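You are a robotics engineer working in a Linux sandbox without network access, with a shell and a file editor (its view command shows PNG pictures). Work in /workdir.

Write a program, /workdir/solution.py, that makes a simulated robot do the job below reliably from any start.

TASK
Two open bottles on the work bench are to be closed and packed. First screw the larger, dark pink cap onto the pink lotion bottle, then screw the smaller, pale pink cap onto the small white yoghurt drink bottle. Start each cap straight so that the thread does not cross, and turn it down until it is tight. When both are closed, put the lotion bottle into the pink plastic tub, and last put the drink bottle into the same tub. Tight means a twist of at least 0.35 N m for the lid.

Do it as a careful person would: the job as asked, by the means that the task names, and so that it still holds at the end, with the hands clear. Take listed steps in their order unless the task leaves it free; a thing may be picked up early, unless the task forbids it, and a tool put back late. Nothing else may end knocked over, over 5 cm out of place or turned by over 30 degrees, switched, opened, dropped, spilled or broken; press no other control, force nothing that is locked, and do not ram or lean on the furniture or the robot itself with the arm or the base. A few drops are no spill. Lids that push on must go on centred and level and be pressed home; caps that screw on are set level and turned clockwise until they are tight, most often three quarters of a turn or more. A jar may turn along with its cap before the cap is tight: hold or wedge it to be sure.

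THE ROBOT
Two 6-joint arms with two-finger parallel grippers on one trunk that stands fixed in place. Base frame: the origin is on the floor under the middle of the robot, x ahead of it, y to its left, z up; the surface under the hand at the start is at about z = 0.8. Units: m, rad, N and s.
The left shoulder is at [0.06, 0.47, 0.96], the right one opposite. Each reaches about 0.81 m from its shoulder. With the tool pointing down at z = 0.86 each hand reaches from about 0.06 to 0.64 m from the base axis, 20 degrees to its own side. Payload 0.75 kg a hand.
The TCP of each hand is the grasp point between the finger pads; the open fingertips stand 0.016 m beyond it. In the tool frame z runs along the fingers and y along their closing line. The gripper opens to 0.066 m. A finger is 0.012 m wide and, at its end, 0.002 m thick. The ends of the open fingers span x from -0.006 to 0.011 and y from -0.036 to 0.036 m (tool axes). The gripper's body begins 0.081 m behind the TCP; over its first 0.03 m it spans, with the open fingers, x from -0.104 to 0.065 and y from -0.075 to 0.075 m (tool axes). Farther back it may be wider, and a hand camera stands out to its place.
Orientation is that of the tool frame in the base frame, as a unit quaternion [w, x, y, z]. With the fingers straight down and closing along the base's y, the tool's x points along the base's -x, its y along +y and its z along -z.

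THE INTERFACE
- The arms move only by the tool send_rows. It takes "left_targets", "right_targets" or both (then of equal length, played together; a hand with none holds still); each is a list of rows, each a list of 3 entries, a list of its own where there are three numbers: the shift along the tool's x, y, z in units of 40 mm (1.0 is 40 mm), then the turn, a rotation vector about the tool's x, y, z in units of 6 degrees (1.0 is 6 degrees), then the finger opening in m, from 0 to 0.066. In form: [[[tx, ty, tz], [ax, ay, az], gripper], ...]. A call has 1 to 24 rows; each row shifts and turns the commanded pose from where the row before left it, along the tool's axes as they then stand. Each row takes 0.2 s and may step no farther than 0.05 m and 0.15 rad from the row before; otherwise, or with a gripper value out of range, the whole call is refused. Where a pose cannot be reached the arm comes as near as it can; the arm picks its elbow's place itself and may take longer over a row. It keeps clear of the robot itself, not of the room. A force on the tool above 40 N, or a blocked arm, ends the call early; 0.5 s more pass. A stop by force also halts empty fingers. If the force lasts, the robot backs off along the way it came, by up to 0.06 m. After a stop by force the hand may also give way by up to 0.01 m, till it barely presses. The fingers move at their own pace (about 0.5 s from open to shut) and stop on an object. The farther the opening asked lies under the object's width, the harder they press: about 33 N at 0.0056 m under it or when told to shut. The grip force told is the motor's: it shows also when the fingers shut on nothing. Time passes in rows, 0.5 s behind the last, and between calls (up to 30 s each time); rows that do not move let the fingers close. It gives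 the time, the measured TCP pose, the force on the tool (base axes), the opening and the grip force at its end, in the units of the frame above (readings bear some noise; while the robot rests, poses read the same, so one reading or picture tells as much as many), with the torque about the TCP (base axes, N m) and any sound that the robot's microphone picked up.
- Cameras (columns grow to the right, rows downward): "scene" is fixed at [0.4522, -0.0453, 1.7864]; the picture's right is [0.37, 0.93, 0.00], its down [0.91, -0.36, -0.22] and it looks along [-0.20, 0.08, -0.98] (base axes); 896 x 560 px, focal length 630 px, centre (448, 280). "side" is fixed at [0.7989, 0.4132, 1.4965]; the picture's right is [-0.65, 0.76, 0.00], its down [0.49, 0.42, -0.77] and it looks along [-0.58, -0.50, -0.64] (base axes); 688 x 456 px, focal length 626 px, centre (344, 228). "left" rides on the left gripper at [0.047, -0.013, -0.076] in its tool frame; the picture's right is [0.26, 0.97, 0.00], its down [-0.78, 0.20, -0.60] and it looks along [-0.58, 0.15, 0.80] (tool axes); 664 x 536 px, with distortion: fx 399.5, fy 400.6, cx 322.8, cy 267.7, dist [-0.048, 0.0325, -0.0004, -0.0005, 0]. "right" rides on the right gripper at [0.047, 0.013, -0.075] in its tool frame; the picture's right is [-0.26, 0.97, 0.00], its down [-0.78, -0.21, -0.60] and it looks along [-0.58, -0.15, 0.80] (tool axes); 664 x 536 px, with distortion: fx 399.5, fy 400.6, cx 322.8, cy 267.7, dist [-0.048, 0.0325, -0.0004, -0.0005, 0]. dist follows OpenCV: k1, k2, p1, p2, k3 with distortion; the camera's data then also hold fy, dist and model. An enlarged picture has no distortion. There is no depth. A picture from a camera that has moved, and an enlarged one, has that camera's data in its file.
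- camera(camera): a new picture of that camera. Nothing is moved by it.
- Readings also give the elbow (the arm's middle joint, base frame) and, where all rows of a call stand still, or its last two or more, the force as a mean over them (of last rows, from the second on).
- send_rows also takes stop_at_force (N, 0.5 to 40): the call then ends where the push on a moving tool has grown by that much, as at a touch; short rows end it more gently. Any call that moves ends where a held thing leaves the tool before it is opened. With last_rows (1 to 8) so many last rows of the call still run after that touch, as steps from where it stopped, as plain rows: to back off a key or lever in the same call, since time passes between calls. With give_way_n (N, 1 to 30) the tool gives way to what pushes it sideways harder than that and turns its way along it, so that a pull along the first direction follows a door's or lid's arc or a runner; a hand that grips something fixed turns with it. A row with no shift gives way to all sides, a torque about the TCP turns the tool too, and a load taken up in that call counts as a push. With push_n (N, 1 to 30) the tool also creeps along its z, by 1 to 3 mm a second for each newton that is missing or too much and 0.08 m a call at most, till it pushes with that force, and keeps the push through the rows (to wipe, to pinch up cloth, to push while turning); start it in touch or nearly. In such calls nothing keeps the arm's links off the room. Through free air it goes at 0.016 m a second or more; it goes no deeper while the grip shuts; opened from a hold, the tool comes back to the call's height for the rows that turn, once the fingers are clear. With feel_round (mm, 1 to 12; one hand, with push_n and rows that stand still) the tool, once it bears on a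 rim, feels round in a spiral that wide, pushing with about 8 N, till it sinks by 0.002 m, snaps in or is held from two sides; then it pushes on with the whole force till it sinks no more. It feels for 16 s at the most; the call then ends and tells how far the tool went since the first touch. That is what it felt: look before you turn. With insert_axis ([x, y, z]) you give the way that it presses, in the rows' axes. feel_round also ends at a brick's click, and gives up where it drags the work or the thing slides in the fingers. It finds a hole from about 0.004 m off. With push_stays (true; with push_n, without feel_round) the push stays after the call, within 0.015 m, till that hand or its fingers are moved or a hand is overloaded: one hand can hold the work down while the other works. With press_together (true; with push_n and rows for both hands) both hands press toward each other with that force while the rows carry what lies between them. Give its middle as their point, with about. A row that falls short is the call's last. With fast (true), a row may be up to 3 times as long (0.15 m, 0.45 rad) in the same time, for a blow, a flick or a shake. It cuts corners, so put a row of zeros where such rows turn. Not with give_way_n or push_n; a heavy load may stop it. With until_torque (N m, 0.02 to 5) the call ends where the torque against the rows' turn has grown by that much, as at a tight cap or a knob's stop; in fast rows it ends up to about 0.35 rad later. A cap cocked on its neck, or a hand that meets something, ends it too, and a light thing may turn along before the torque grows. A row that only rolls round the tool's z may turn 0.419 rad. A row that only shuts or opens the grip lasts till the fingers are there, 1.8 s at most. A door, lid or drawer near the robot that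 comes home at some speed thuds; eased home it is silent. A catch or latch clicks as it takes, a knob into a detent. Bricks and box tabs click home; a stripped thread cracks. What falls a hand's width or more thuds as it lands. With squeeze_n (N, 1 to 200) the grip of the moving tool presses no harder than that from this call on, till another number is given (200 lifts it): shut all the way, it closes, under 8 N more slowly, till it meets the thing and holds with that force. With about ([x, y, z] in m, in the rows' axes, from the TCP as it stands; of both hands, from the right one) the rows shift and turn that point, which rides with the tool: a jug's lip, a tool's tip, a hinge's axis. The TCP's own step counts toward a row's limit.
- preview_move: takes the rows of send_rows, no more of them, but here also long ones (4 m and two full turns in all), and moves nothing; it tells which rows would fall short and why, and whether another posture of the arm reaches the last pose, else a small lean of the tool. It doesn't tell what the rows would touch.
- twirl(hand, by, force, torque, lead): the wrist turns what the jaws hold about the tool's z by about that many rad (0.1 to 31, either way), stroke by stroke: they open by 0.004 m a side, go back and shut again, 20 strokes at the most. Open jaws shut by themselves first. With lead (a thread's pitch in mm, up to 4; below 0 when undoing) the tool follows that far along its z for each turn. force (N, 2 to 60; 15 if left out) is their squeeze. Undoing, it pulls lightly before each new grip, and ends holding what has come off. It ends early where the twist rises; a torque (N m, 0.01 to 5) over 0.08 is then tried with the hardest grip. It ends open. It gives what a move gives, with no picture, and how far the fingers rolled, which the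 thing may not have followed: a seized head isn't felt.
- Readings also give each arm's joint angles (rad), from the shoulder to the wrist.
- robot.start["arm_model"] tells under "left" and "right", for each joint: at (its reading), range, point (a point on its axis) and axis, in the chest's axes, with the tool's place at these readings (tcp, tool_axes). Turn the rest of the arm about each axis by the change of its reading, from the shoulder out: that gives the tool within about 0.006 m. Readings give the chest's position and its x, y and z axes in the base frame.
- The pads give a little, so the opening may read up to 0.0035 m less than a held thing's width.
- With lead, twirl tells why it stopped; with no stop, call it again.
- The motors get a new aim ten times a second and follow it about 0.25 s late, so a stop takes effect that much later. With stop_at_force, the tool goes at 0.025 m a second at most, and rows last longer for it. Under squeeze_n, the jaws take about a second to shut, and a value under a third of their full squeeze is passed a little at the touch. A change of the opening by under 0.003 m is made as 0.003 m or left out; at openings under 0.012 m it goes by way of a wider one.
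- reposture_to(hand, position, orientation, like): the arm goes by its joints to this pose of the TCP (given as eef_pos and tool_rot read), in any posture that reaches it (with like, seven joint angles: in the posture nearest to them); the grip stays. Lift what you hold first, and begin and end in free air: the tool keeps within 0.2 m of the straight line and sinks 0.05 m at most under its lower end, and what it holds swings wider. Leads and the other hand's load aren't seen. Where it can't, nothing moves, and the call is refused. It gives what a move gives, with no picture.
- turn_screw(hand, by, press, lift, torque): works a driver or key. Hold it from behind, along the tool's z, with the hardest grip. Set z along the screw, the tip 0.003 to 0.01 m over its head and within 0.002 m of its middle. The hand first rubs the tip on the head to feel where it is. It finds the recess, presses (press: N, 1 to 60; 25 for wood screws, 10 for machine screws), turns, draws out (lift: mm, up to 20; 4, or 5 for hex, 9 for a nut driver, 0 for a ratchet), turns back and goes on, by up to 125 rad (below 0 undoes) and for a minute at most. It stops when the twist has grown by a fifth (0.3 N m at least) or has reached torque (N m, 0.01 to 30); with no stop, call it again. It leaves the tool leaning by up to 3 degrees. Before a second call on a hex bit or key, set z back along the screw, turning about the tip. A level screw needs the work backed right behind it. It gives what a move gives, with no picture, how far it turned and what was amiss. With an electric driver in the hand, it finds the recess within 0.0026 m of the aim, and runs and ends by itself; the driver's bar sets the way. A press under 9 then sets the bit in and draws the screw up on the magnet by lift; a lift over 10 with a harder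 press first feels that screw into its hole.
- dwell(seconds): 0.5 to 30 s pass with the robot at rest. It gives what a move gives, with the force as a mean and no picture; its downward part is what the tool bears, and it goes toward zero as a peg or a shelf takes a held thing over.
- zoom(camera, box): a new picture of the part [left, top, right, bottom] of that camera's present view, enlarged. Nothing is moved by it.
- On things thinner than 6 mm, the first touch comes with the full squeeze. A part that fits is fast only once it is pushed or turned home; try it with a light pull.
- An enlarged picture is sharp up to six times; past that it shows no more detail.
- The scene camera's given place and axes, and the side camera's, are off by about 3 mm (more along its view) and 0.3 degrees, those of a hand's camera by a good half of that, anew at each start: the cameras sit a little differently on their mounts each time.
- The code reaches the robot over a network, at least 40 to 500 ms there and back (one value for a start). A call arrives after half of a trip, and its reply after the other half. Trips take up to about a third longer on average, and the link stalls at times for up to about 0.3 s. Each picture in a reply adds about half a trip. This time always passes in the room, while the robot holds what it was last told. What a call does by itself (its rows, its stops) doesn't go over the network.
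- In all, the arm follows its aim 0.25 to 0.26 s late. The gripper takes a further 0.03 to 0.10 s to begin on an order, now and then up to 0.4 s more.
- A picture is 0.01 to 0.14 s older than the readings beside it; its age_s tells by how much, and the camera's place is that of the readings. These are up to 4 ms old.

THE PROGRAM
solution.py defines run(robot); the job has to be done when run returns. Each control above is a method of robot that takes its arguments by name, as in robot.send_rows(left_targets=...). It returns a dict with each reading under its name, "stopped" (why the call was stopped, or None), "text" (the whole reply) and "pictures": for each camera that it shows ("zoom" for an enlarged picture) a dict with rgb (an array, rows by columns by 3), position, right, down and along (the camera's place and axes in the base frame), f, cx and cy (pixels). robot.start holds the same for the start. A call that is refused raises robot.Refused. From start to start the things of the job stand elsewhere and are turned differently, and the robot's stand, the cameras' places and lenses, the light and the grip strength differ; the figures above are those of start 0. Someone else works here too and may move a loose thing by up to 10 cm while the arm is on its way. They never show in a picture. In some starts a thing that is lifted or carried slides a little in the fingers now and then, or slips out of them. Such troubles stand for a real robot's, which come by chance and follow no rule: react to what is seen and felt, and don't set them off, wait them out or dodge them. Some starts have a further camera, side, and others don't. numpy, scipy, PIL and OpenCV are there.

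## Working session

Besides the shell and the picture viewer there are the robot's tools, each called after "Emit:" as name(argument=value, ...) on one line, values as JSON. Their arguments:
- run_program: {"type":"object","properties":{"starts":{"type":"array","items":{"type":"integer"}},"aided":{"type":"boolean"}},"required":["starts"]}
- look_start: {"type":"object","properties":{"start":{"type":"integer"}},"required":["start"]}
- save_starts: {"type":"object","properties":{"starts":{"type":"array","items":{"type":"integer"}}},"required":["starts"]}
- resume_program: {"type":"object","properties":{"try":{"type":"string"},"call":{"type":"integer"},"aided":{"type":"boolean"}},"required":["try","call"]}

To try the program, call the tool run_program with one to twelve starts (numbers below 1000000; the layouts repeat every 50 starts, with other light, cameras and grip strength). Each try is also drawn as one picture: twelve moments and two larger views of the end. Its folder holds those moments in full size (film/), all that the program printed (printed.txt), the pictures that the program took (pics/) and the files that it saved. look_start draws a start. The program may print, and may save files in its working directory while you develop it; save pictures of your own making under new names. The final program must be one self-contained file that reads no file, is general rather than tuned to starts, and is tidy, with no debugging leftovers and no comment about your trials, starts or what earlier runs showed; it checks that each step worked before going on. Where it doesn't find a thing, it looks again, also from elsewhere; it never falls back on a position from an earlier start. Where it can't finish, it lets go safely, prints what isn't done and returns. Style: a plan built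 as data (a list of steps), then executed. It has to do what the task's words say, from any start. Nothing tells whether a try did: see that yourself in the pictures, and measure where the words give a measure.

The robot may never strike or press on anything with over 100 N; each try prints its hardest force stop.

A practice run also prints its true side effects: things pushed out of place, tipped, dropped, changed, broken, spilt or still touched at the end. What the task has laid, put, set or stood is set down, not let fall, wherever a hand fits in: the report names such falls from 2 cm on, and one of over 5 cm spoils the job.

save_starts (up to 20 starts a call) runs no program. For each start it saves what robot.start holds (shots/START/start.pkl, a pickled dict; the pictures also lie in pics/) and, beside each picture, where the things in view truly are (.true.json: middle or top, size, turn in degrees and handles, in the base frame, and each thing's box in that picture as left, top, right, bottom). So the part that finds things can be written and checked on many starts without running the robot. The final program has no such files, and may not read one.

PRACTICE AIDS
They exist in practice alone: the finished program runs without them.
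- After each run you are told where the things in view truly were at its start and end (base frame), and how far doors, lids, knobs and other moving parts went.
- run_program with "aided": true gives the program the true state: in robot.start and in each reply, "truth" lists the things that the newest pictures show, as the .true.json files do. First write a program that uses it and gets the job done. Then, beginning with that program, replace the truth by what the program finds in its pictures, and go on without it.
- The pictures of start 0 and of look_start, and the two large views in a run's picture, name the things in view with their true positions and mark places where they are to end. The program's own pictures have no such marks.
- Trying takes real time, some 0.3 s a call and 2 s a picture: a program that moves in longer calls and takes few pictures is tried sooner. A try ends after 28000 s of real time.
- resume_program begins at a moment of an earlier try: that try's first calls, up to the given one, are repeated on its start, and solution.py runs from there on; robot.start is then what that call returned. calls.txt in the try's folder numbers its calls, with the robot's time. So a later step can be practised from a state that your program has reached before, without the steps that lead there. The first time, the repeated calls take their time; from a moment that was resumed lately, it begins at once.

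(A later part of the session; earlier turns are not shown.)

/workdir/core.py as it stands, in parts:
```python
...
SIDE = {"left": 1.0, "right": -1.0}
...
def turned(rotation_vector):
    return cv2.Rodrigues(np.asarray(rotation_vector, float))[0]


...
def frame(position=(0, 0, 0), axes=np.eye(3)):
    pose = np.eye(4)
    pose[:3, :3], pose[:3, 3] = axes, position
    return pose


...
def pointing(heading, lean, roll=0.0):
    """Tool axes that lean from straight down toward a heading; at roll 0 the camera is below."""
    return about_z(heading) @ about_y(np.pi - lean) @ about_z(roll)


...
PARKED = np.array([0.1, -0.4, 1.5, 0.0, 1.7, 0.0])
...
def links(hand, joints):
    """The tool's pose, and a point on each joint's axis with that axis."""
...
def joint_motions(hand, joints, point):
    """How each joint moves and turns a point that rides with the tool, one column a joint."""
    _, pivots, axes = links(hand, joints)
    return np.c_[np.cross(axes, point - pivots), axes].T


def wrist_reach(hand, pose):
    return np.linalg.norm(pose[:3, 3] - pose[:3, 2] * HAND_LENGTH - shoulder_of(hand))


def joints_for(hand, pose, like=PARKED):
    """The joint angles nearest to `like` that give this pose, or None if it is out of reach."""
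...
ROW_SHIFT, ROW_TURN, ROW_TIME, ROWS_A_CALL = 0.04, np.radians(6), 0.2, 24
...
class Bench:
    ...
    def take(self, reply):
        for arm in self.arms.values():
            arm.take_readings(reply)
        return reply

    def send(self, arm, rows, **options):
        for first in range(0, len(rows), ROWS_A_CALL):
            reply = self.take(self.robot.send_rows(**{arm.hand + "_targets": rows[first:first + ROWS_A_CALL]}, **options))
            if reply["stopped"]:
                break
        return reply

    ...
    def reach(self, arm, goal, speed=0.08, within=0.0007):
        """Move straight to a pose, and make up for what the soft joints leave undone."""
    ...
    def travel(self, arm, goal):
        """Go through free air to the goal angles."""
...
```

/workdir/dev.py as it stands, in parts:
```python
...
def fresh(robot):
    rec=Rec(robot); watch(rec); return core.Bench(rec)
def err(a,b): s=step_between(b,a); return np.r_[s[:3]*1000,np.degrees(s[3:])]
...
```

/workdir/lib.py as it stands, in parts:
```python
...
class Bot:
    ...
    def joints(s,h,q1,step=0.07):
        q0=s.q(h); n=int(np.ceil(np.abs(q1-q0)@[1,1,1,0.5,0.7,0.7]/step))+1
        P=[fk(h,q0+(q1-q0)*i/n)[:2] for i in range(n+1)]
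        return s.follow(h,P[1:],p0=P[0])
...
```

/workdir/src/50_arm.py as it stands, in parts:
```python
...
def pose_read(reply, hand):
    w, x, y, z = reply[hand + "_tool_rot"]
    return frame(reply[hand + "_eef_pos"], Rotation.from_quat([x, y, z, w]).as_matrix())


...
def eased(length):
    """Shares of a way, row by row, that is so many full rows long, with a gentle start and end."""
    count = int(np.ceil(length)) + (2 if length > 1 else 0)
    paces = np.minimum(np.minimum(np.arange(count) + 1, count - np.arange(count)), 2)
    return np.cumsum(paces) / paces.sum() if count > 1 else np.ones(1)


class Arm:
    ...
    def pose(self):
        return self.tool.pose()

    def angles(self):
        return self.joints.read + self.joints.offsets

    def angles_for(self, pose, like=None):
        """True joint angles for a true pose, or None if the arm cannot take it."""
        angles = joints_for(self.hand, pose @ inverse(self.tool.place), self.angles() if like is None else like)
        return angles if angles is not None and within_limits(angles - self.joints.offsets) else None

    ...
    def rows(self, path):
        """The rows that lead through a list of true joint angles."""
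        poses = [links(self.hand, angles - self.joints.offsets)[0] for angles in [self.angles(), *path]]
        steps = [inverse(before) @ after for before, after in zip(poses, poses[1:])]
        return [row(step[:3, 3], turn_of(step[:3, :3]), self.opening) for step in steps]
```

```bash
cd /workdir && cat > solution.py <<'EOF'
import sys; sys.path.insert(0,'/workdir')
from dev import *
def run(robot):
    b=fresh(robot); L,R=b.arms['left'],b.arms['right']
    aim={h:pose_read(robot.start,h) for h in SIDE}; send=b.send; log=[]
    def send2(arm,rows,**k):
        r=send(arm,rows,**k)
        for s,t,_ in rows: aim[arm.hand]=aim[arm.hand]@frame(np.array(s)*ROW_SHIFT,turned(np.array(t)*ROW_TURN))
        qc=joints_for(arm.hand,aim[arm.hand],arm.joints.read)
        log.append((arm.hand,r['time_s'],len(rows),qc,arm.joints.read.copy(),arm.force,arm.moment))
        print(f"{r['time_s']:5.1f} n{len(rows):2d} read-aim",err(pose_read(r,arm.hand),aim[arm.hand])[:3],'q-qc mrad',((arm.joints.read-qc)*1000).round(0),'tau',joint_motions(arm.hand,arm.joints.read,pose_read(r,arm.hand)[:3,3]).T@np.r_[arm.force,arm.moment],'goal err',err(arm.pose(),G[0])[:3])
        return r
    b.send=send2; G=[frame()]
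    b.travel(R,PARKED)
    for z in (0.94,0.85,0.83,0.94):
        G[0]=goal=frame((0.3,0.3,z),pointing(-0.6,0,-0.6)); print('goal',z)
        if z==0.94: b.travel(L,L.angles_for(goal))
        b.reach(L,goal,within=0.0001); b.reach(L,goal,within=0.0001)
    rng=np.random.default_rng(0); print('random')
    for i in range(24):
        q=L.angles()+rng.choice([-1,1],6)*0.04 if i%3==0 else L.angles()+rng.normal(size=6)*0.008
        b.send(L,L.rows([L.angles()+(q-L.angles())*s for s in eased(3 if i%3==0 else 1)]))
    pickle.dump(log,open('qlog.pkl','wb'))
EOF
```

```text
(no output)
```

Emit:
run_program(starts=[0], aided=true)

```text
start 0: the program ran to its end; ended at 62 s after 59 calls; force stops 0; side effects: none; picture: runs/010_start0/film.png
truly, at the start (base frame, m): lotion bottle middle [0.367, 0.138, 0.858], turned 14.0 degrees; yoghurt drink middle [0.375, -0.056, 0.851], turned 66.0 degrees; pink strainer tub top [0.534, -0.083, 0.804], turned 171.0 degrees; lid middle [0.3, 0.18, 0.81], turned -90.0 degrees; lid middle [0.3, -0.2, 0.805], turned -90.0 degrees; pink strainer tub middle [0.534, -0.083, 0.876], turned 171.0 degrees; stiff noodle dough bar middle [0.5, 0.31, 0.821], turned -86.0 degrees
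truly, at the end (base frame, m): lotion bottle middle [0.367, 0.138, 0.858], turned 14.0 degrees; yoghurt drink middle [0.375, -0.056, 0.851], turned 66.0 degrees; pink strainer tub top [0.534, -0.083, 0.804], turned 171.0 degrees; lid middle [0.3, 0.18, 0.81], turned -90.0 degrees; stiff noodle dough bar middle [0.5, 0.31, 0.821], turned -86.0 degrees; pastry tool drawer middle [0.396, 0.378, 0.667], slid to 0.0 (shut 0.0, open 0.328); stiff noodle dough bar middle [0.555, 0.31, 0.821], turned -91.0 degrees; pastry board middle [0.57, 0.305, 0.806], turned -90.0 degrees; chilled bean paste portion middle [0.63, 0.33, 0.828], turned -90.0 degrees; chilled bean paste portion middle [0.63, 0.28, 0.828], turned -90.0 degrees; takeaway cup middle [0.53, -0.49, 0.848], turned -90.0 degrees; noodle press crank middle [0.67, 0.464, 0.915], turned to 0.0 degrees (shut 0.0, open 360.0); sauce dish middle [0.32, -0.65, 0.812], turned -90.0 degrees; noodle press middle [0.645, 0.5, 0.875], turned -90.0 degrees
truly, parts that move: pastry tool drawer slides from 0 (shut) to 328 (open) mm: 0 at the start, 0 to 0 on the way, 0 at the end; noodle press crank turns from 0 (shut) to 360 (open) degrees: 0 at the start, 0 to 0 on the way, 0 at the end
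2 -0.17 -0.06 -0.04] goal err [-20.3  -18.51 -19.2 ]
 46.1 n 1 read-aim [ 4.09 -1.9   3.16] q-qc mrad [-6. -5. -7.  1. -9. -2.] tau [-0.3  -1.36 -3.23 -0.42 -1.55 -0.06] goal err [-26.   -19.21 -21.7 ]
 47.6 n 5 read-aim [-1.4   0.01  1.73] q-qc mrad [ -2. -14.   9.   8.  -7. -14.] tau [ 0.1   1.26  5.24  0.39  2.3  -0.  ] goal err [-15.91  -5.9  -23.81]
 48.4 n 1 read-aim [0.43 0.97 1.18] q-qc mrad [-10.  -8.   4.  10.  -5. -14.] tau [-0.49  0.87  4.26 -0.06  2.08 -0.03] goal err [-16.49  -5.9  -27.91]
 49.2 n 1 read-aim [ 0.57 -0.95  2.75] q-qc mrad [-2. -9. -1.  5. -2. -8.] tau [ 0.3  -0.33  0.21  0.13  0.64 -0.02] goal err [-14.89  -6.57 -28.3 ]
 50.8 n 5 read-aim [ 3.14 -2.06 -1.66] q-qc mrad [ -6.  16. -12.   5.  -3.  -4.] tau [ 0.36 -0.5  -4.95  0.04 -3.26  0.07] goal err [-28.58   2.4  -29.29]
 51.5 n 1 read-aim [ 2.49 -1.5  -1.61] q-qc mrad [-1. 11. -7. -2. -5. -8.] tau [ 0.33 -0.29 -3.92 -0.18 -2.71 -0.07] goal err [-31.29   3.31 -29.39]
 52.3 n 1 read-aim [ 1.52 -1.91 -1.36] q-qc mrad [ -0.  10.  -7.   3.  -3. -16.] tau [ 0.49 -0.4  -4.13 -0.1  -2.26 -0.06] goal err [-31.2   6.2 -30.8]
 53.9 n 5 read-aim [ 2.6  -3.17  4.95] q-qc mrad [  1. -12.  -9.   3.   1.  -2.] tau [ 0.37 -1.64 -2.44  0.06 -0.2  -0.01] goal err [-35.91  13.71 -45.41]
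 54.6 n 1 read-aim [ 2.41 -4.    4.91] q-qc mrad [  0. -15.  -7.   8.  -5.  -3.] tau [ 0.47 -1.54 -2.1   0.2  -0.2  -0.01] goal err [-36.38  14.2  -49.89]
 55.4 n 1 read-aim [ 2.93 -3.3   4.64] q-qc mrad [ -0.  -9. -11.   4.   2. -12.] tau [ 0.35 -1.79 -2.42  0.04 -0.04 -0.09] goal err [-36.3  16.2 -52.7]
 57.1 n 5 read-aim [-2.24  2.7  -5.89] q-qc mrad [ -5.  16.   6.   4.   1. -11.] tau [-0.25  2.33  2.25 -0.31 -0.07 -0.09] goal err [-33.58  -8.09 -45.58]
 57.9 n 1 read-aim [ 0.72 -1.19 -2.84] q-qc mrad [ 0. 13. -3.  2. -5. -2.] tau [ 0.24  0.5  -1.32  0.19 -1.27  0.03] goal err [-31.4   -9.51 -45.1 ]
 58.6 n 1 read-aim [ 1.98 -2.56  0.33] q-qc mrad [ -1.   9. -12.   5.   3.  -8.] tau [ 0.18 -0.71 -3.08  0.03 -1.24  0.01] goal err [-29.1   -7.4  -45.01]
 60.3 n 5 read-aim [ 3.9  -4.43  3.64] q-qc mrad [ -2. -11.  -7.   9. -11. -14.] tau [ 0.12 -1.69 -2.25  0.09 -0.53  0.03] goal err [-35.9   20.99 -58.9 ]
 61.1 n 1 read-aim [ 2.46 -3.03  2.72] q-qc mrad [ -2. -10.  -3.   8. -10. -10.] tau [ 0.22 -0.75 -0.67  0.16 -0.13  0.06] goal err [-33.48  25.01 -59.7 ]
 61.9 n 1 read-aim [ 4.91 -2.55  1.8 ] q-qc mrad [ -9.  -4.  -8.   6. -12. -16.] tau [ 0.01 -1.03 -2.56 -0.25 -1.13 -0.09] goal err [-36.6   26.7  -61.01]
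```

```bash
cd /workdir && head -52 runs/010_start0/printed.txt | cut -c1-200
```

```text
  4.1 n17 read-aim [ 2.66 -2.37 -3.28] q-qc mrad [-28.  13.  -1.  25.   4. -20.] tau [ 0.27 -0.39 -4.63  0.23 -2.62  0.08] goal err [ 333.61 -445.22 1204.01]
goal 0.94
  7.9 n16 read-aim [ 0.52 -1.05 -2.84] q-qc mrad [ 1. 16. -7.  1.  5. -3.] tau [ 0.35 -0.08 -4.63  0.13 -2.69 -0.02] goal err [-0.29 -1.5  -3.3 ]
  8.7 n 1 read-aim [-0.03 -1.58 -2.02] q-qc mrad [ 0. 11. -5.  7.  2. -7.] tau [ 0.16 -0.22 -4.3   0.15 -2.5   0.  ] goal err [-0.58 -0.52  0.81]
  9.4 n 1 read-aim [-0.72 -2.   -1.32] q-qc mrad [ -0.   5.  -1.  12.  -2. -10.] tau [ 0.46 -0.4  -3.94  0.33 -2.05 -0.03] goal err [-0.7  -0.41  0.71]
 10.2 n 1 read-aim [-0.62 -1.31 -0.62] q-qc mrad [ -4.   0.   2.  14.  -5. -12.] tau [ 0.35  0.24 -1.07  0.37 -1.15  0.05] goal err [0.1  0.71 0.71]
 11.0 n 1 read-aim [-0.42 -0.41  0.1 ] q-qc mrad [ -7.  -6.   6.  15.  -8. -14.] tau [ 0.1   0.15 -0.54  0.13 -0.37  0.01] goal err [0.2  0.91 0.71]
 11.8 n 1 read-aim [-1.42  1.29  0.72] q-qc mrad [-10. -12.  10.  15.  -6. -17.] tau [-0.44  0.76  3.16 -0.18  1.28  0.03] goal err [-0.99  1.69  0.61]
 12.5 n 1 read-aim [-2.22  1.97  1.45] q-qc mrad [-10. -15.  10.  14.  -1. -17.] tau [-0.43  1.37  5.22 -0.24  2.52 -0.03] goal err [-0.81  0.71  0.7 ]
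 13.3 n 1 read-aim [-2.73  1.97  1.86] q-qc mrad [ -7. -17.  11.  11.   0. -13.] tau [-0.23  1.    4.21 -0.04  2.45 -0.  ] goal err [-0.5  -0.01  0.4 ]
 14.1 n 1 read-aim [-2.73  1.65  2.06] q-qc mrad [ -4. -17.  11.   8.   0.  -9.] tau [-0.09  0.62  3.69  0.02  2.34  0.03] goal err [-0.01 -0.3   0.19]
goal 0.85
 16.3 n 8 read-aim [ 2.7  -3.21  5.74] q-qc mrad [  0. -15.  -6.   7.   0.  -4.] tau [-0.24 -2.08 -2.56  0.03 -0.37  0.11] goal err [ 5.41 -3.99  3.7 ]
 17.0 n 1 read-aim [ 3.76 -2.96  5.  ] q-qc mrad [ -3. -10. -10.   7.   2.  -7.] tau [ 0.64 -2.39 -2.96  0.23 -0.55 -0.04] goal err [ 1.01  0.31 -0.59]
 17.8 n 1 read-aim [ 4.06 -2.24  4.  ] q-qc mrad [ -5.  -5. -12.   6.   5.  -9.] tau [-0.24 -1.84 -2.6  -0.28 -0.66 -0.11] goal err [ 0.3   0.71 -1.  ]
 18.6 n 1 read-aim [ 3.06 -1.72  2.21] q-qc mrad [ -8.   0. -11.  13.   5. -13.] tau [-0.15 -1.   -2.49 -0.18 -0.96 -0.06] goal err [-1.    0.51 -1.8 ]
 19.4 n 1 read-aim [ 1.76 -1.29  0.22] q-qc mrad [ -8.   5.  -9.  16.   3. -18.] tau [-0.4  -0.27 -2.03 -0.07 -1.2   0.07] goal err [-1.3   0.41 -1.99]
 20.1 n 1 read-aim [ 0.68 -0.56 -1.78] q-qc mrad [ -6.  11.  -6.  13.   3. -16.] tau [-0.48  0.39 -1.33 -0.12 -0.99  0.06] goal err [-1.11  0.71 -1.99]
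 20.9 n 1 read-aim [-0.41 -0.15 -3.38] q-qc mrad [ -3.  14.  -4.   9.   1. -12.] tau [ 0.1   0.61 -2.38  0.02 -1.45 -0.03] goal err [-1.11  0.41 -1.6 ]
 21.7 n 1 read-aim [-1.3  -0.44 -4.3 ] q-qc mrad [ 1. 16. -2.  5. -0. -7.] tau [ 0.08  1.4  -0.98 -0.   -1.45 -0.04] goal err [-0.9  -0.28 -0.91]
goal 0.83
 23.0 n 4 read-aim [ 3.35 -3.94  5.68] q-qc mrad [  2. -12. -11.   4.   4.  -4.] tau [ 0.33 -2.42 -2.9   0.03 -0.49 -0.07] goal err [ 4.89 -3.6  10.01]
 23.9 n 1 read-aim [ 3.48 -5.25  6.28] q-qc mrad [  3. -14. -10.  10.   2.  -7.] tau [ 0.53 -2.31 -2.86  0.21 -0.62  0.01] goal err [ 0.01 -1.2   0.71]
 24.7 n 1 read-aim [ 3.8  -5.37  6.16] q-qc mrad [ -0. -14. -11.  17.   1. -16.] tau [ 0.43 -1.91 -2.59  0.16 -0.88 -0.01] goal err [ 0.29 -0.09 -0.1 ]
 25.5 n 1 read-aim [ 4.29 -4.36  5.86] q-qc mrad [ -3. -14. -10.  14.  -1. -16.] tau [-0.14 -1.68 -1.9   0.02 -0.54  0.02] goal err [ 0.51  1.   -0.29]
 26.3 n 1 read-aim [ 3.39 -3.75  5.08] q-qc mrad [ -1. -13.  -6.  10.  -2. -11.] tau [-0.27 -1.61 -1.69 -0.09 -0.32 -0.  ] goal err [-0.9   0.61 -0.8 ]
 27.1 n 1 read-aim [ 1.98 -3.52  4.2 ] q-qc mrad [  3. -13.  -3.   6.  -4.  -4.] tau [-0.4  -1.1  -0.52 -0.1  -0.12  0.04] goal err [-1.4   0.21 -0.89]
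 27.8 n 1 read-aim [ 0.26 -2.71  3.33] q-qc mrad [  1. -12.   0.  13.  -2. -12.] tau [ 0.25  0.16  2.06  0.05  0.91 -0.01] goal err [-1.7   0.8  -0.91]
 28.6 n 1 read-aim [-1.65 -1.6   2.34] q-qc mrad [ -1. -10.   3.  19.   2. -18.] tau [0.08 1.46 5.51 0.14 2.45 0.07] goal err [-1.88  1.1  -0.99]
goal 0.94
 30.4 n 6 read-aim [-2.57  2.15 -7.33] q-qc mrad [-4. 15. 11.  5. -4. -4.] tau [-0.07  2.55  2.81  0.03 -0.    0.  ] goal err [-1.3  2.3 -9.7]
 31.2 n 1 read-aim [-2.56  1.56 -6.48] q-qc mrad [-4. 13. 10.  7. -1. -8.] tau [ 0.42  2.51  2.82  0.18  0.02 -0.  ] goal err [-0.21 -0.51  0.89]
 31.9 n 1 read-aim [-2.58  0.76 -5.09] q-qc mrad [ -3.  10.   7.   9.   0. -12.] tau [ 0.33  1.92  1.96  0.12  0.09 -0.02] goal err [ 0.01 -0.81  1.41]
 32.7 n 1 read-aim [-1.79  0.16 -3.37] q-qc mrad [ -4.   7.   4.  12.   0. -15.] tau [ 0.33  1.23  0.57  0.17 -0.03 -0.02] goal err [ 0.81 -0.62  1.71]
 33.5 n 1 read-aim [-0.2   0.04 -1.76] q-qc mrad [-6.  5.  0. 10. -0. -9.] tau [-0.27  0.66 -0.24 -0.08 -0.52  0.01] goal err [ 1.59 -0.11  1.6 ]
 34.3 n 1 read-aim [ 1.07 -0.58 -0.04] q-qc mrad [ -7.   3.  -3.  10.  -1. -10.] tau [ 0.09 -0.25 -2.15  0.01 -1.01  0.04] goal err [ 1.31 -0.6   1.7 ]
 35.0 n 1 read-aim [ 1.67 -1.29  1.76] q-qc mrad [-6. -1. -5.  9. -2. -9.] tau [-0.28 -0.34 -1.19 -0.09 -0.73  0.02] goal err [ 0.6  -0.71  1.81]
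 35.8 n 1 read-aim [ 1.67 -1.33  2.56] q-qc mrad [-5. -5. -4.  8. -3. -7.] tau [-0.07 -1.17 -3.38  0.05 -1.21  0.01] goal err [-0.01 -0.01  0.81]
 36.6 n 1 read-aim [ 1.57 -1.25  3.17] q-qc mrad [-3. -8. -3.  6. -4. -5.] tau [-0.18 -1.25 -2.89 -0.05 -0.81 -0.  ] goal err [-0.1   0.1   0.61]
random
 38.1 n 5 read-aim [ 2.81 -1.94  5.79] q-qc mrad [ -6. -13.  -8.   9.  -1.  -7.] tau [-0.3  -1.81 -2.49 -0.14 -0.53  0.06] goal err [ -6.89  -0.1  -18.89]
 38.9 n 1 read-aim [ 3.75 -3.03  4.77] q-qc mrad [ -5.  -8. -10.   8.  -5.  -9.] tau [ 0.17 -1.62 -2.66  0.01 -1.06  0.02] goal err [ -9.09  -1.39 -19.4 ]
 39.7 n 1 read-aim [ 1.72 -2.9   2.48] q-qc mrad [-0. -2. -7.  8. -3. -2.] tau [ 0.33 -1.26 -3.58  0.24 -1.7   0.07] goal err [ -7.     3.41 -20.19]
 41.3 n 5 read-aim [-2.91  3.6  -6.88] q-qc mrad [ -7.  13.  10.   7.   5. -15.] tau [-0.36  2.6   3.03 -0.31  0.78 -0.06] goal err [ -5.71 -19.41  -7.19]
 42.1 n 1 read-aim [-2.34  2.82 -4.1 ] q-qc mrad [-1.  5.  9. -2.  3. -1.] tau [-0.22  2.06  3.09 -0.22  1.02 -0.04] goal err [ -6.01 -23.19  -6.61]
 42.8 n 1 read-aim [-2.9   3.14 -4.34] q-qc mrad [-4.  4. 11.  3.  3. -4.] tau [-0.34  2.47  3.8  -0.06  1.41  0.03] goal err [ -5.11 -25.29  -5.31]
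 44.4 n 5 read-aim [ 3.42 -2.32  6.19] q-qc mrad [ -8. -14.  -8.  10.  -4.  -6.] tau [-0.6  -1.63 -2.26 -0.29 -0.81  0.09] goal err [-18.58 -19.39 -17.3 ]
 45.3 n 1 read-aim [ 2.53 -1.73  5.47] q-qc mrad [ -7. -15.  -5.   9.  -4. -11.] tau [-0.24 -2.09 -2.52 -0.17 -0.06 -0.04] goal err [-20.3  -18.51 -19.2 ]
 46.1 n 1 read-aim [ 4.09 -1.9   3.16] q-qc mrad [-6. -5. -7.  1. -9. -2.] tau [-0.3  -1.36 -3.23 -0.42 -1.55 -0.06] goal err [-26.   -19.21 -21.7 ]
 47.6 n 5 read-aim [-1.4   0.01  1.73] q-qc mrad [ -2. -14.   9.   8.  -7. -14.] tau [ 0.1   1.26  5.24  0.39  2.3  -0.  ] goal err [-15.91  -5.9  -23.81]
 48.4 n 1 read-aim [0.43 0.97 1.18] q-qc mrad [-10.  -8.   4.  10.  -5. -14.] tau [-0.49  0.87  4.26 -0.06  2.08 -0.03] goal err [-16.49  -5.9  -27.91]
 49.2 n 1 read-aim [ 0.57 -0.95  2.75] q-qc mrad [-2. -9. -1.  5. -2. -8.] tau [ 0.3  -0.33  0.21  0.13  0.64 -0.02] goal err [-14.89  -6.57 -28.3 ]
```

```bash
cd /workdir && cat > solution.py <<'EOF'
import sys; sys.path.insert(0,'/workdir')
from dev import *
def run(robot):
    b=fresh(robot); aim={}; send=b.send; log=[]
    def send2(arm,rows,**k):
        r=send(arm,rows,**k)
        for s,t,_ in rows: aim[arm.hand]=aim[arm.hand]@frame(np.array(s)*ROW_SHIFT,turned(np.array(t)*ROW_TURN))
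        return r
    b.send=send2
    for h,a in b.arms.items():
        T=links(h,PARKED)[0]; x,y,z,w=Rotation.from_matrix(T[:3,:3]).as_quat()
        b.take(b.robot.reposture_to(hand=h,position=T[:3,3].tolist(),orientation=[w,x,y,z],like=np.insert(PARKED,2,0).tolist())); aim[h]=T
    for h,a in b.arms.items():
        s=SIDE[h]
        for name,T in (('near',frame((0.3,0.25*s,1.02),pointing(-0.7*s,0,-0.6*s))),('far',frame((0.35,0.0,1.02),pointing(-1.0*s,0,0))),('lean',frame((0.5,0.0,1.06),pointing(-0.85*s,0.6,0))),('level',frame((0.33,-0.1*s,1.03),pointing(-1.1*s,1.4,0)))):
            b.travel(a,a.angles_for(T)); G=[]
            for d in (1,-1,1):
                q0=a.angles(); b.send(a,a.rows([q0+d*np.array([.04,-.05,.05,.04,.04,.04])*k for k in eased(2)]))
                G.append((joints_for(h,aim[h],a.joints.read)-a.joints.read)*1000)
            log.append(f'{h:5s} {name:5s} band {(abs(G[2]-G[1])/2).round(0)} bias {((G[2]+G[1])/2).round(0)}')
        b.travel(a,PARKED)
    open('res.txt','w').write('\n'.join(log)+'\n')
EOF
```

```text
(no output)
```

Emit:
run_program(starts=[0,1,2,3], aided=true)

```text
start 0: the program crashed; ended at 11 s after 6 calls; force stops 0; side effects: none; picture: runs/011_start0/film.png
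truly, at the start (base frame, m): lotion bottle middle [0.367, 0.138, 0.858], turned 14.0 degrees; yoghurt drink middle [0.375, -0.056, 0.851], turned 66.0 degrees; pink strainer tub top [0.534, -0.083, 0.804], turned 171.0 degrees; lid middle [0.3, 0.18, 0.81], turned -90.0 degrees; lid middle [0.3, -0.2, 0.805], turned -90.0 degrees; pink strainer tub middle [0.534, -0.083, 0.876], turned 171.0 degrees; stiff noodle dough bar middle [0.5, 0.31, 0.821], turned -86.0 degrees
truly, at the end (base frame, m): lotion bottle middle [0.367, 0.138, 0.858], turned 14.0 degrees; yoghurt drink middle [0.375, -0.056, 0.851], turned 66.0 degrees; pink strainer tub top [0.534, -0.083, 0.804], turned 171.0 degrees; lid middle [0.3, 0.18, 0.81], turned -90.0 degrees; stiff noodle dough bar middle [0.5, 0.31, 0.821], turned -86.0 degrees; stiff noodle dough bar middle [0.555, 0.31, 0.821], turned -91.0 degrees; pastry board middle [0.57, 0.305, 0.806], turned -90.0 degrees; pastry tool drawer middle [0.396, 0.378, 0.667], slid to 0.0 (shut 0.0, open 0.328); chilled bean paste portion middle [0.63, 0.28, 0.828], turned -90.0 degrees; takeaway cup middle [0.53, -0.49, 0.848], turned -90.0 degrees; chilled bean paste portion middle [0.63, 0.33, 0.828], turned -90.0 degrees; sauce dish middle [0.32, -0.65, 0.812], turned -90.0 degrees; pink strainer tub middle [0.534, -0.083, 0.876], turned 171.0 degrees
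truly, parts that move: noodle press crank turns from 0 (shut) to 360 (open) degrees: 0 at the start, 0 to 0 on the way, 0 at the end; pastry tool drawer slides from 0 (shut) to 328 (open) mm: 0 at the start, 0 to 0 on the way, 0 at the end; cake press lever turns from 0 (shut) to 44 (open) degrees: -0 at the start, -0 to -0 on the way, -0 at the end
Traceback (most recent call last):
  File "solution.py", line 16, in run
    b.travel(a,a.angles_for(T)); G=[]
    ~~~~~~~~^^^^^^^^^^^^^^^^^^^
  File "/workdir/core.py", line 1050, in travel
    path = self.route(arm, goal)
  File "/workdir/core.py", line 1029, in route
    detours = [[start + first * lift, goal + last * lift] for first, last in
                                      ~~~~~^~~~~~~~~~~~~
TypeError: unsupported operand type(s) for +: 'NoneType' and 'int'

start 1: the program crashed; ended at 12 s after 6 calls; force stops 0; side effects: none; picture: runs/011_start1/film.png
truly, at the start (base frame, m): lotion bottle middle [0.425, -0.037, 0.858], turned -82.0 degrees; yoghurt drink middle [0.428, -0.135, 0.851], turned 75.0 degrees; pink strainer tub top [0.538, -0.164, 0.804], turned -92.0 degrees; lid middle [0.3, -0.2, 0.805], turned -90.0 degrees; lid middle [0.3, 0.18, 0.81], turned -90.0 degrees; pink strainer tub middle [0.538, -0.164, 0.876], turned -92.0 degrees
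truly, at the end (base frame, m): lotion bottle middle [0.425, -0.037, 0.858], turned -82.0 degrees; yoghurt drink middle [0.428, -0.135, 0.851], turned 75.0 degrees; pink strainer tub top [0.538, -0.164, 0.804], turned -92.0 degrees; lid middle [0.3, 0.18, 0.81], turned -90.0 degrees; stiff noodle dough bar middle [0.5, 0.31, 0.821], turned -86.0 degrees; stiff noodle dough bar middle [0.555, 0.31, 0.821], turned -91.0 degrees; pastry board middle [0.57, 0.305, 0.806], turned -90.0 degrees; takeaway cup middle [0.53, -0.49, 0.848], turned -90.0 degrees; chilled bean paste portion middle [0.63, 0.28, 0.828], turned -90.0 degrees; chilled bean paste portion middle [0.63, 0.33, 0.828], turned -90.0 degrees
truly, parts that move: noodle press crank turns from 0 (shut) to 360 (open) degrees: 0 at the start, 0 to 0 on the way, 0 at the end
Traceback (most recent call last):
  File "solution.py", line 16, in run
    b.travel(a,a.angles_for(T)); G=[]
    ~~~~~~~~^^^^^^^^^^^^^^^^^^^
  File "/workdir/core.py", line 1050, in travel
    path = self.route(arm, goal)
  File "/workdir/core.py", line 1029, in route
    detours = [[start + first * lift, goal + last * lift] for first, last in
                                      ~~~~~^~~~~~~~~~~~~
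TypeError: unsupported operand type(s) for +: 'NoneType' and 'int'

start 2: the program crashed; ended at 11 s after 6 calls; force stops 0; side effects: none; picture: runs/011_start2/film.png
truly, at the start (base frame, m): lotion bottle middle [0.458, 0.104, 0.858], turned -70.0 degrees; yoghurt drink middle [0.392, -0.037, 0.851], turned -158.0 degrees; pink strainer tub top [0.63, -0.002, 0.804], turned -91.0 degrees; lid middle [0.35, 0.23, 0.81], turned -90.0 degrees; lid middle [0.35, -0.15, 0.805], turned -90.0 degrees; stiff noodle dough bar middle [0.55, 0.36, 0.821], turned -86.0 degrees
truly, at the end (base frame, m): lotion bottle middle [0.458, 0.104, 0.858], turned -70.0 degrees; yoghurt drink middle [0.392, -0.037, 0.851], turned -158.0 degrees; pink strainer tub top [0.63, -0.002, 0.804], turned -91.0 degrees; lid middle [0.35, 0.23, 0.81], turned -90.0 degrees; stiff noodle dough bar middle [0.55, 0.36, 0.821], turned -86.0 degrees; stiff noodle dough bar middle [0.605, 0.36, 0.821], turned -91.0 degrees; pastry board middle [0.62, 0.355, 0.806], turned -90.0 degrees; sauce dish middle [0.37, -0.6, 0.812], turned -90.0 degrees; takeaway cup middle [0.58, -0.44, 0.848], turned -90.0 degrees; pastry tool drawer middle [0.446, 0.428, 0.667], slid to 0.0 (shut 0.0, open 0.328)
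truly, parts that move: pastry tool drawer slides from 0 (shut) to 328 (open) mm: 0 at the start, 0 to 0 on the way, 0 at the end
Traceback (most recent call last):
  File "solution.py", line 16, in run
    b.travel(a,a.angles_for(T)); G=[]
    ~~~~~~~~^^^^^^^^^^^^^^^^^^^
  File "/workdir/core.py", line 1050, in travel
    path = self.route(arm, goal)
  File "/workdir/core.py", line 1029, in route
    detours = [[start + first * lift, goal + last * lift] for first, last in
                                      ~~~~~^~~~~~~~~~~~~
TypeError: unsupported operand type(s) for +: 'NoneType' and 'int'

start 3: the program crashed; ended at 11 s after 6 calls; force stops 0; side effects: none; picture: runs/011_start3/film.png
truly, at the start (base frame, m): lotion bottle middle [0.375, 0.085, 0.858], turned 104.0 degrees; yoghurt drink middle [0.301, -0.02, 0.851], turned 37.0 degrees; pink strainer tub top [0.532, -0.072, 0.804], turned -72.0 degrees; lid middle [0.3, 0.13, 0.81], turned -90.0 degrees; lid middle [0.3, -0.25, 0.805], turned -90.0 degrees; pink strainer tub middle [0.532, -0.072, 0.876], turned -72.0 degrees; stiff noodle dough bar middle [0.5, 0.26, 0.821], turned -86.0 degrees
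truly, at the end (base frame, m): lotion bottle middle [0.375, 0.085, 0.858], turned 104.0 degrees; yoghurt drink middle [0.301, -0.02, 0.851], turned 37.0 degrees; pink strainer tub top [0.532, -0.072, 0.804], turned -72.0 degrees; lid middle [0.3, 0.13, 0.81], turned -90.0 degrees; stiff noodle dough bar middle [0.5, 0.26, 0.821], turned -86.0 degrees; stiff noodle dough bar middle [0.555, 0.26, 0.821], turned -91.0 degrees; pastry board middle [0.57, 0.255, 0.806], turned -90.0 degrees; chilled bean paste portion middle [0.63, 0.23, 0.828], turned -90.0 degrees; chilled bean paste portion middle [0.63, 0.28, 0.828], turned -90.0 degrees; takeaway cup middle [0.53, -0.54, 0.848], turned -90.0 degrees; noodle press crank middle [0.67, 0.413, 0.915], turned to 0.0 degrees (shut 0.0, open 360.0); lid middle [0.3, -0.25, 0.805], turned -90.0 degrees; pink strainer tub middle [0.532, -0.072, 0.876], turned -72.0 degrees; cup sealer lever middle [0.725, -0.3, 1.033], turned to -0.0 degrees (shut 0.0, open 44.0)
truly, parts that move: noodle press crank turns from 0 (shut) to 360 (open) degrees: 0 at the start, 0 to 0 on the way, 0 at the end; cup sealer lever turns from 0 (shut) to 44 (open) degrees: -0 at the start, -0 to -0 on the way, -0 at the end
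Traceback (most recent call last):
  File "solution.py", line 16, in run
    b.travel(a,a.angles_for(T)); G=[]
    ~~~~~~~~^^^^^^^^^^^^^^^^^^^
  File "/workdir/core.py", line 1050, in travel
    path = self.route(arm, goal)
  File "/workdir/core.py", line 1029, in route
    detours = [[start + first * lift, goal + last * lift] for first, last in
                                      ~~~~~^~~~~~~~~~~~~
TypeError: unsupported operand type(s) for +: 'NoneType' and 'int'
```

```bash
cd /workdir && for d in runs/011*; do echo $d; cat $d/res.txt; done
```

```text
runs/011_start0
runs/011_start1
runs/011_start2
runs/011_start3
cat: runs/011_start0/res.txt: No such file or directory
cat: runs/011_start1/res.txt: No such file or directory
cat: runs/011_start2/res.txt: No such file or directory
cat: runs/011_start3/res.txt: No such file or directory
```

```bash
cd /workdir && wc -l src/* && sed -i "s/frame((0.35,0.0,1.02),pointing(-1.0\*s,0,0))/frame((0.33,0.03*s,1.0),pointing(-1.0*s,0,0))/; s/frame((0.5,0.0,1.06),pointing(-0.85\*s,0.6,0))/frame((0.48,0.0,1.05),pointing(-0.85*s,0.7,0))/" solution.py && python - <<'EOF'
from core import *
s=1
for T in (frame((0.33,0.03*s,1.0),pointing(-1.0*s,0,0)),frame((0.48,0.0,1.05),pointing(-0.85*s,0.7,0)),frame((0.33,-0.1*s,1.03),pointing(-1.1*s,1.4,0))): print(wrist_reach('left',T),joints_for('left',T))
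EOF
```

```text
  158 src/10_geometry.py
  247 src/20_shapes.py
  100 src/30_estimate.py
  243 src/40_vision.py
   77 src/50_arm.py
  101 src/60_world.py
  131 src/70_motion.py
 1057 total
0.5692135275975089 [ 1.02041038e+00  5.93945134e-01  8.95072980e-01 -2.50775787e-18
  1.65257454e+00  2.04103791e-02]
0.557288473456481 [ 0.8393427   0.52500941  1.00220886  0.00866637  0.91442052 -0.01344002]
0.4462158181486667 [ 1.14131687  0.40563405  1.68182967  0.11963858 -0.34802157 -0.10550206]
```

Emit:
run_program(starts=[1,2,3], aided=true)

```text
start 1: the program ran to its end; ended at 88 s after 40 calls; force stops 0; side effects: none; picture: runs/012_start1/film.png
truly, at the start (base frame, m): lotion bottle middle [0.425, -0.037, 0.858], turned -82.0 degrees; yoghurt drink middle [0.428, -0.135, 0.851], turned 75.0 degrees; pink strainer tub top [0.538, -0.164, 0.804], turned -92.0 degrees; lid middle [0.3, -0.2, 0.805], turned -90.0 degrees; lid middle [0.3, 0.18, 0.81], turned -90.0 degrees; pink strainer tub middle [0.538, -0.164, 0.876], turned -92.0 degrees
truly, at the end (base frame, m): lotion bottle middle [0.425, -0.037, 0.858], turned -82.0 degrees; yoghurt drink middle [0.428, -0.135, 0.851], turned 75.0 degrees; pink strainer tub top [0.538, -0.164, 0.804], turned -92.0 degrees; takeaway cup middle [0.53, -0.49, 0.848], turned -90.0 degrees; stiff noodle dough bar middle [0.5, 0.31, 0.821], turned -86.0 degrees
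truly, parts that move: noodle press crank turns from 0 (shut) to 360 (open) degrees: 0 at the start, 0 to 0 on the way, 0 at the end; cake press lever turns from 0 (shut) to 44 (open) degrees: -0 at the start, -0 to -0 on the way, -0 at the end; cup sealer power switch turns from -10 (shut) to 10 (open) degrees: -10 at the start, -10 to -10 on the way, -10 at the end; cup sealer lever turns from 0 (shut) to 44 (open) degrees: -0 at the start, -0 to -0 on the way, -0 at the end; sesame mill crank turns from 0 (shut) to 360 (open) degrees: -0 at the start, -0 to -0 on the way, -0 at the end; sesame mill drawer slides from 0 (shut) to 74 (open) mm: 0 at the start, 0 to 0 on the way, 0 at the end
  [19] TEXT left hand out of reach, approached as far as the arm can: row 5 (row 5: the arm can't take that pose from this posture; short by 0.016 m and 0.035 rad)
  [34] TEXT right hand out of reach, approached as far as the arm can: row 11 (row 11: the arm can't take that pose from this posture; short by 0.012 m and 0.052 rad)

start 2: the program ran to its end; ended at 76 s after 38 calls; force stops 0; side effects: none; picture: runs/012_start2/film.png
truly, at the start (base frame, m): lotion bottle middle [0.458, 0.104, 0.858], turned -70.0 degrees; yoghurt drink middle [0.392, -0.037, 0.851], turned -158.0 degrees; pink strainer tub top [0.63, -0.002, 0.804], turned -91.0 degrees; lid middle [0.35, 0.23, 0.81], turned -90.0 degrees; lid middle [0.35, -0.15, 0.805], turned -90.0 degrees; stiff noodle dough bar middle [0.55, 0.36, 0.821], turned -86.0 degrees
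truly, at the end (base frame, m): lotion bottle middle [0.458, 0.104, 0.858], turned -70.0 degrees; yoghurt drink middle [0.392, -0.037, 0.851], turned -158.0 degrees; pink strainer tub top [0.63, -0.002, 0.804], turned -91.0 degrees; sauce dish middle [0.37, -0.6, 0.812], turned -90.0 degrees; takeaway cup middle [0.58, -0.44, 0.848], turned -90.0 degrees
truly, parts that move: pastry tool drawer slides from 0 (shut) to 328 (open) mm: 0 at the start, 0 to 0 on the way, 0 at the end; tea spoon drawer slides from 0 (shut) to 328 (open) mm: 0 at the start, 0 to 0 on the way, 0 at the end; cup sealer power switch turns from -10 (shut) to 10 (open) degrees: -10 at the start, -10 to -10 on the way, -10 at the end; cake press lever turns from 0 (shut) to 44 (open) degrees: -0 at the start, -0 to -0 on the way, -0 at the end; cup sealer lever turns from 0 (shut) to 44 (open) degrees: -0 at the start, -0 to -0 on the way, -0 at the end; sesame mill crank turns from 0 (shut) to 360 (open) degrees: -0 at the start, -0 to -0 on the way, -0 at the end; sesame mill drawer slides from 0 (shut) to 74 (open) mm: 0 at the start, 0 to 0 on the way, 0 at the end; clip drawer slides from 0 (shut) to 328 (open) mm: 0 at the start, 0 to 0 on the way, 0 at the end

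start 3: the program ran to its end; ended at 78 s after 38 calls; force stops 0; side effects: none; picture: runs/012_start3/film.png
truly, at the start (base frame, m): lotion bottle middle [0.375, 0.085, 0.858], turned 104.0 degrees; yoghurt drink middle [0.301, -0.02, 0.851], turned 37.0 degrees; pink strainer tub top [0.532, -0.072, 0.804], turned -72.0 degrees; lid middle [0.3, 0.13, 0.81], turned -90.0 degrees; lid middle [0.3, -0.25, 0.805], turned -90.0 degrees; pink strainer tub middle [0.532, -0.072, 0.876], turned -72.0 degrees; stiff noodle dough bar middle [0.5, 0.26, 0.821], turned -86.0 degrees
truly, at the end (base frame, m): lotion bottle middle [0.375, 0.085, 0.858], turned 104.0 degrees; yoghurt drink middle [0.301, -0.02, 0.851], turned 37.0 degrees; pink strainer tub top [0.532, -0.072, 0.804], turned -72.0 degrees; takeaway cup middle [0.53, -0.54, 0.848], turned -90.0 degrees; lid middle [0.3, -0.25, 0.805], turned -90.0 degrees
truly, parts that move: noodle press crank turns from 0 (shut) to 360 (open) degrees: 0 at the start, 0 to 0 on the way, 0 at the end; cup sealer lever turns from 0 (shut) to 44 (open) degrees: -0 at the start, -0 to -0 on the way, -0 at the end; cake press lever turns from 0 (shut) to 44 (open) degrees: -0 at the start, -0 to -0 on the way, -0 at the end; cup sealer power switch turns from -10 (shut) to 10 (open) degrees: -10 at the start, -10 to -10 on the way, -10 at the end; sesame mill crank turns from 0 (shut) to 360 (open) degrees: -0 at the start, -0 to -0 on the way, -0 at the end; noodle press roller turns from 0 (shut) to 360 (open) degrees: -0 at the start, -0 to -0 on the way, -0 at the end; sesame mill drawer slides from 0 (shut) to 74 (open) mm: 0 at the start, 0 to 0 on the way, 0 at the end
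```

```bash
cd /workdir && for d in runs/012*; do echo $d; cat $d/res.txt; done
```

```text
runs/012_start1
left  near  band [ 5. 16.  9.  2.  7.  5.] bias [ -0. -14.  -7.   3.  -1.  -1.]
left  far   band [ 3. 24. 12.  4.  4.  4.] bias [  1. -26.  -6.   1.  -1.   4.]
left  lean  band [ 1. 22.  8.  7.  7.  2.] bias [  2. -29.  -3.   1.  -7.  -1.]
left  level band [ 1. 22. 10.  5.  6.  7.] bias [  1. -24.  -7.  -2.  -3.  -1.]
right near  band [ 2. 14. 10.  3.  5.  4.] bias [  0. -14.  -6.  -1.  -3.   0.]
right far   band [ 2. 21.  8.  2.  4.  0.] bias [  2. -27.  -4.   0.  -0.   3.]
right lean  band [ 3. 22.  8.  1.  9.  6.] bias [  2. -26.  -8.  -3.  -4.   3.]
right level band [ 3. 17. 11. 13.  1. 15.] bias [  79.   19.   99.    1. -354.  -30.]
runs/012_start2
left  near  band [ 1. 13.  8.  5.  6.  4.] bias [ -1. -10. -11.   1.   3.   1.]
left  far   band [ 3. 18.  6.  3.  6.  0.] bias [  1. -29.   2.  -0.  -5.   1.]
left  lean  band [ 1. 19.  9.  4.  2.  3.] bias [  1. -24. -13.  -3.   2.   5.]
left  level band [ 1. 19.  8.  9.  8. 12.] bias [  0. -25.  -5.   2.  -4.   0.]
right near  band [ 1. 15. 10.  2.  5.  4.] bias [ -1. -14.  -7.  -0.  -2.  -0.]
right far   band [ 3. 19.  9.  5.  5.  1.] bias [ -2. -27.  -5.   1.   1.  -2.]
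right lean  band [ 1. 16.  0.  5. 11.  2.] bias [  1. -32.   2.   0.  -8.   2.]
right level band [ 3. 19. 11.  1.  1.  5.] bias [ -0. -25.  -3.  -5.  -7.   6.]
runs/012_start3
left  near  band [ 1. 12.  7.  4.  3.  2.] bias [  1. -13.  -8.  -1.   2.   2.]
left  far   band [ 3. 19.  5.  4.  5.  0.] bias [  2. -26.  -6.   2.   1.  -1.]
left  lean  band [ 1. 19.  3.  5.  6.  1.] bias [  3. -32.   3.   1.  -9.   3.]
left  level band [ 2. 18.  7.  2.  4.  4.] bias [  1. -26.  -4.   0.  -7.   1.]
right near  band [ 4. 13.  8.  0.  4.  6.] bias [  1. -17.  -5.  -1.  -1.   3.]
right far   band [ 3. 22. 15.  4.  1.  5.] bias [ -1. -28.  -1.   3.  -6.   2.]
right lean  band [ 2. 17.  3.  5.  6.  2.] bias [ -1. -29.  -2.   1.  -4.  -4.]
right level band [ 2. 18.  7.  7.  4. 10.] bias [  1. -26.  -5.  -1.  -3.   6.]
```

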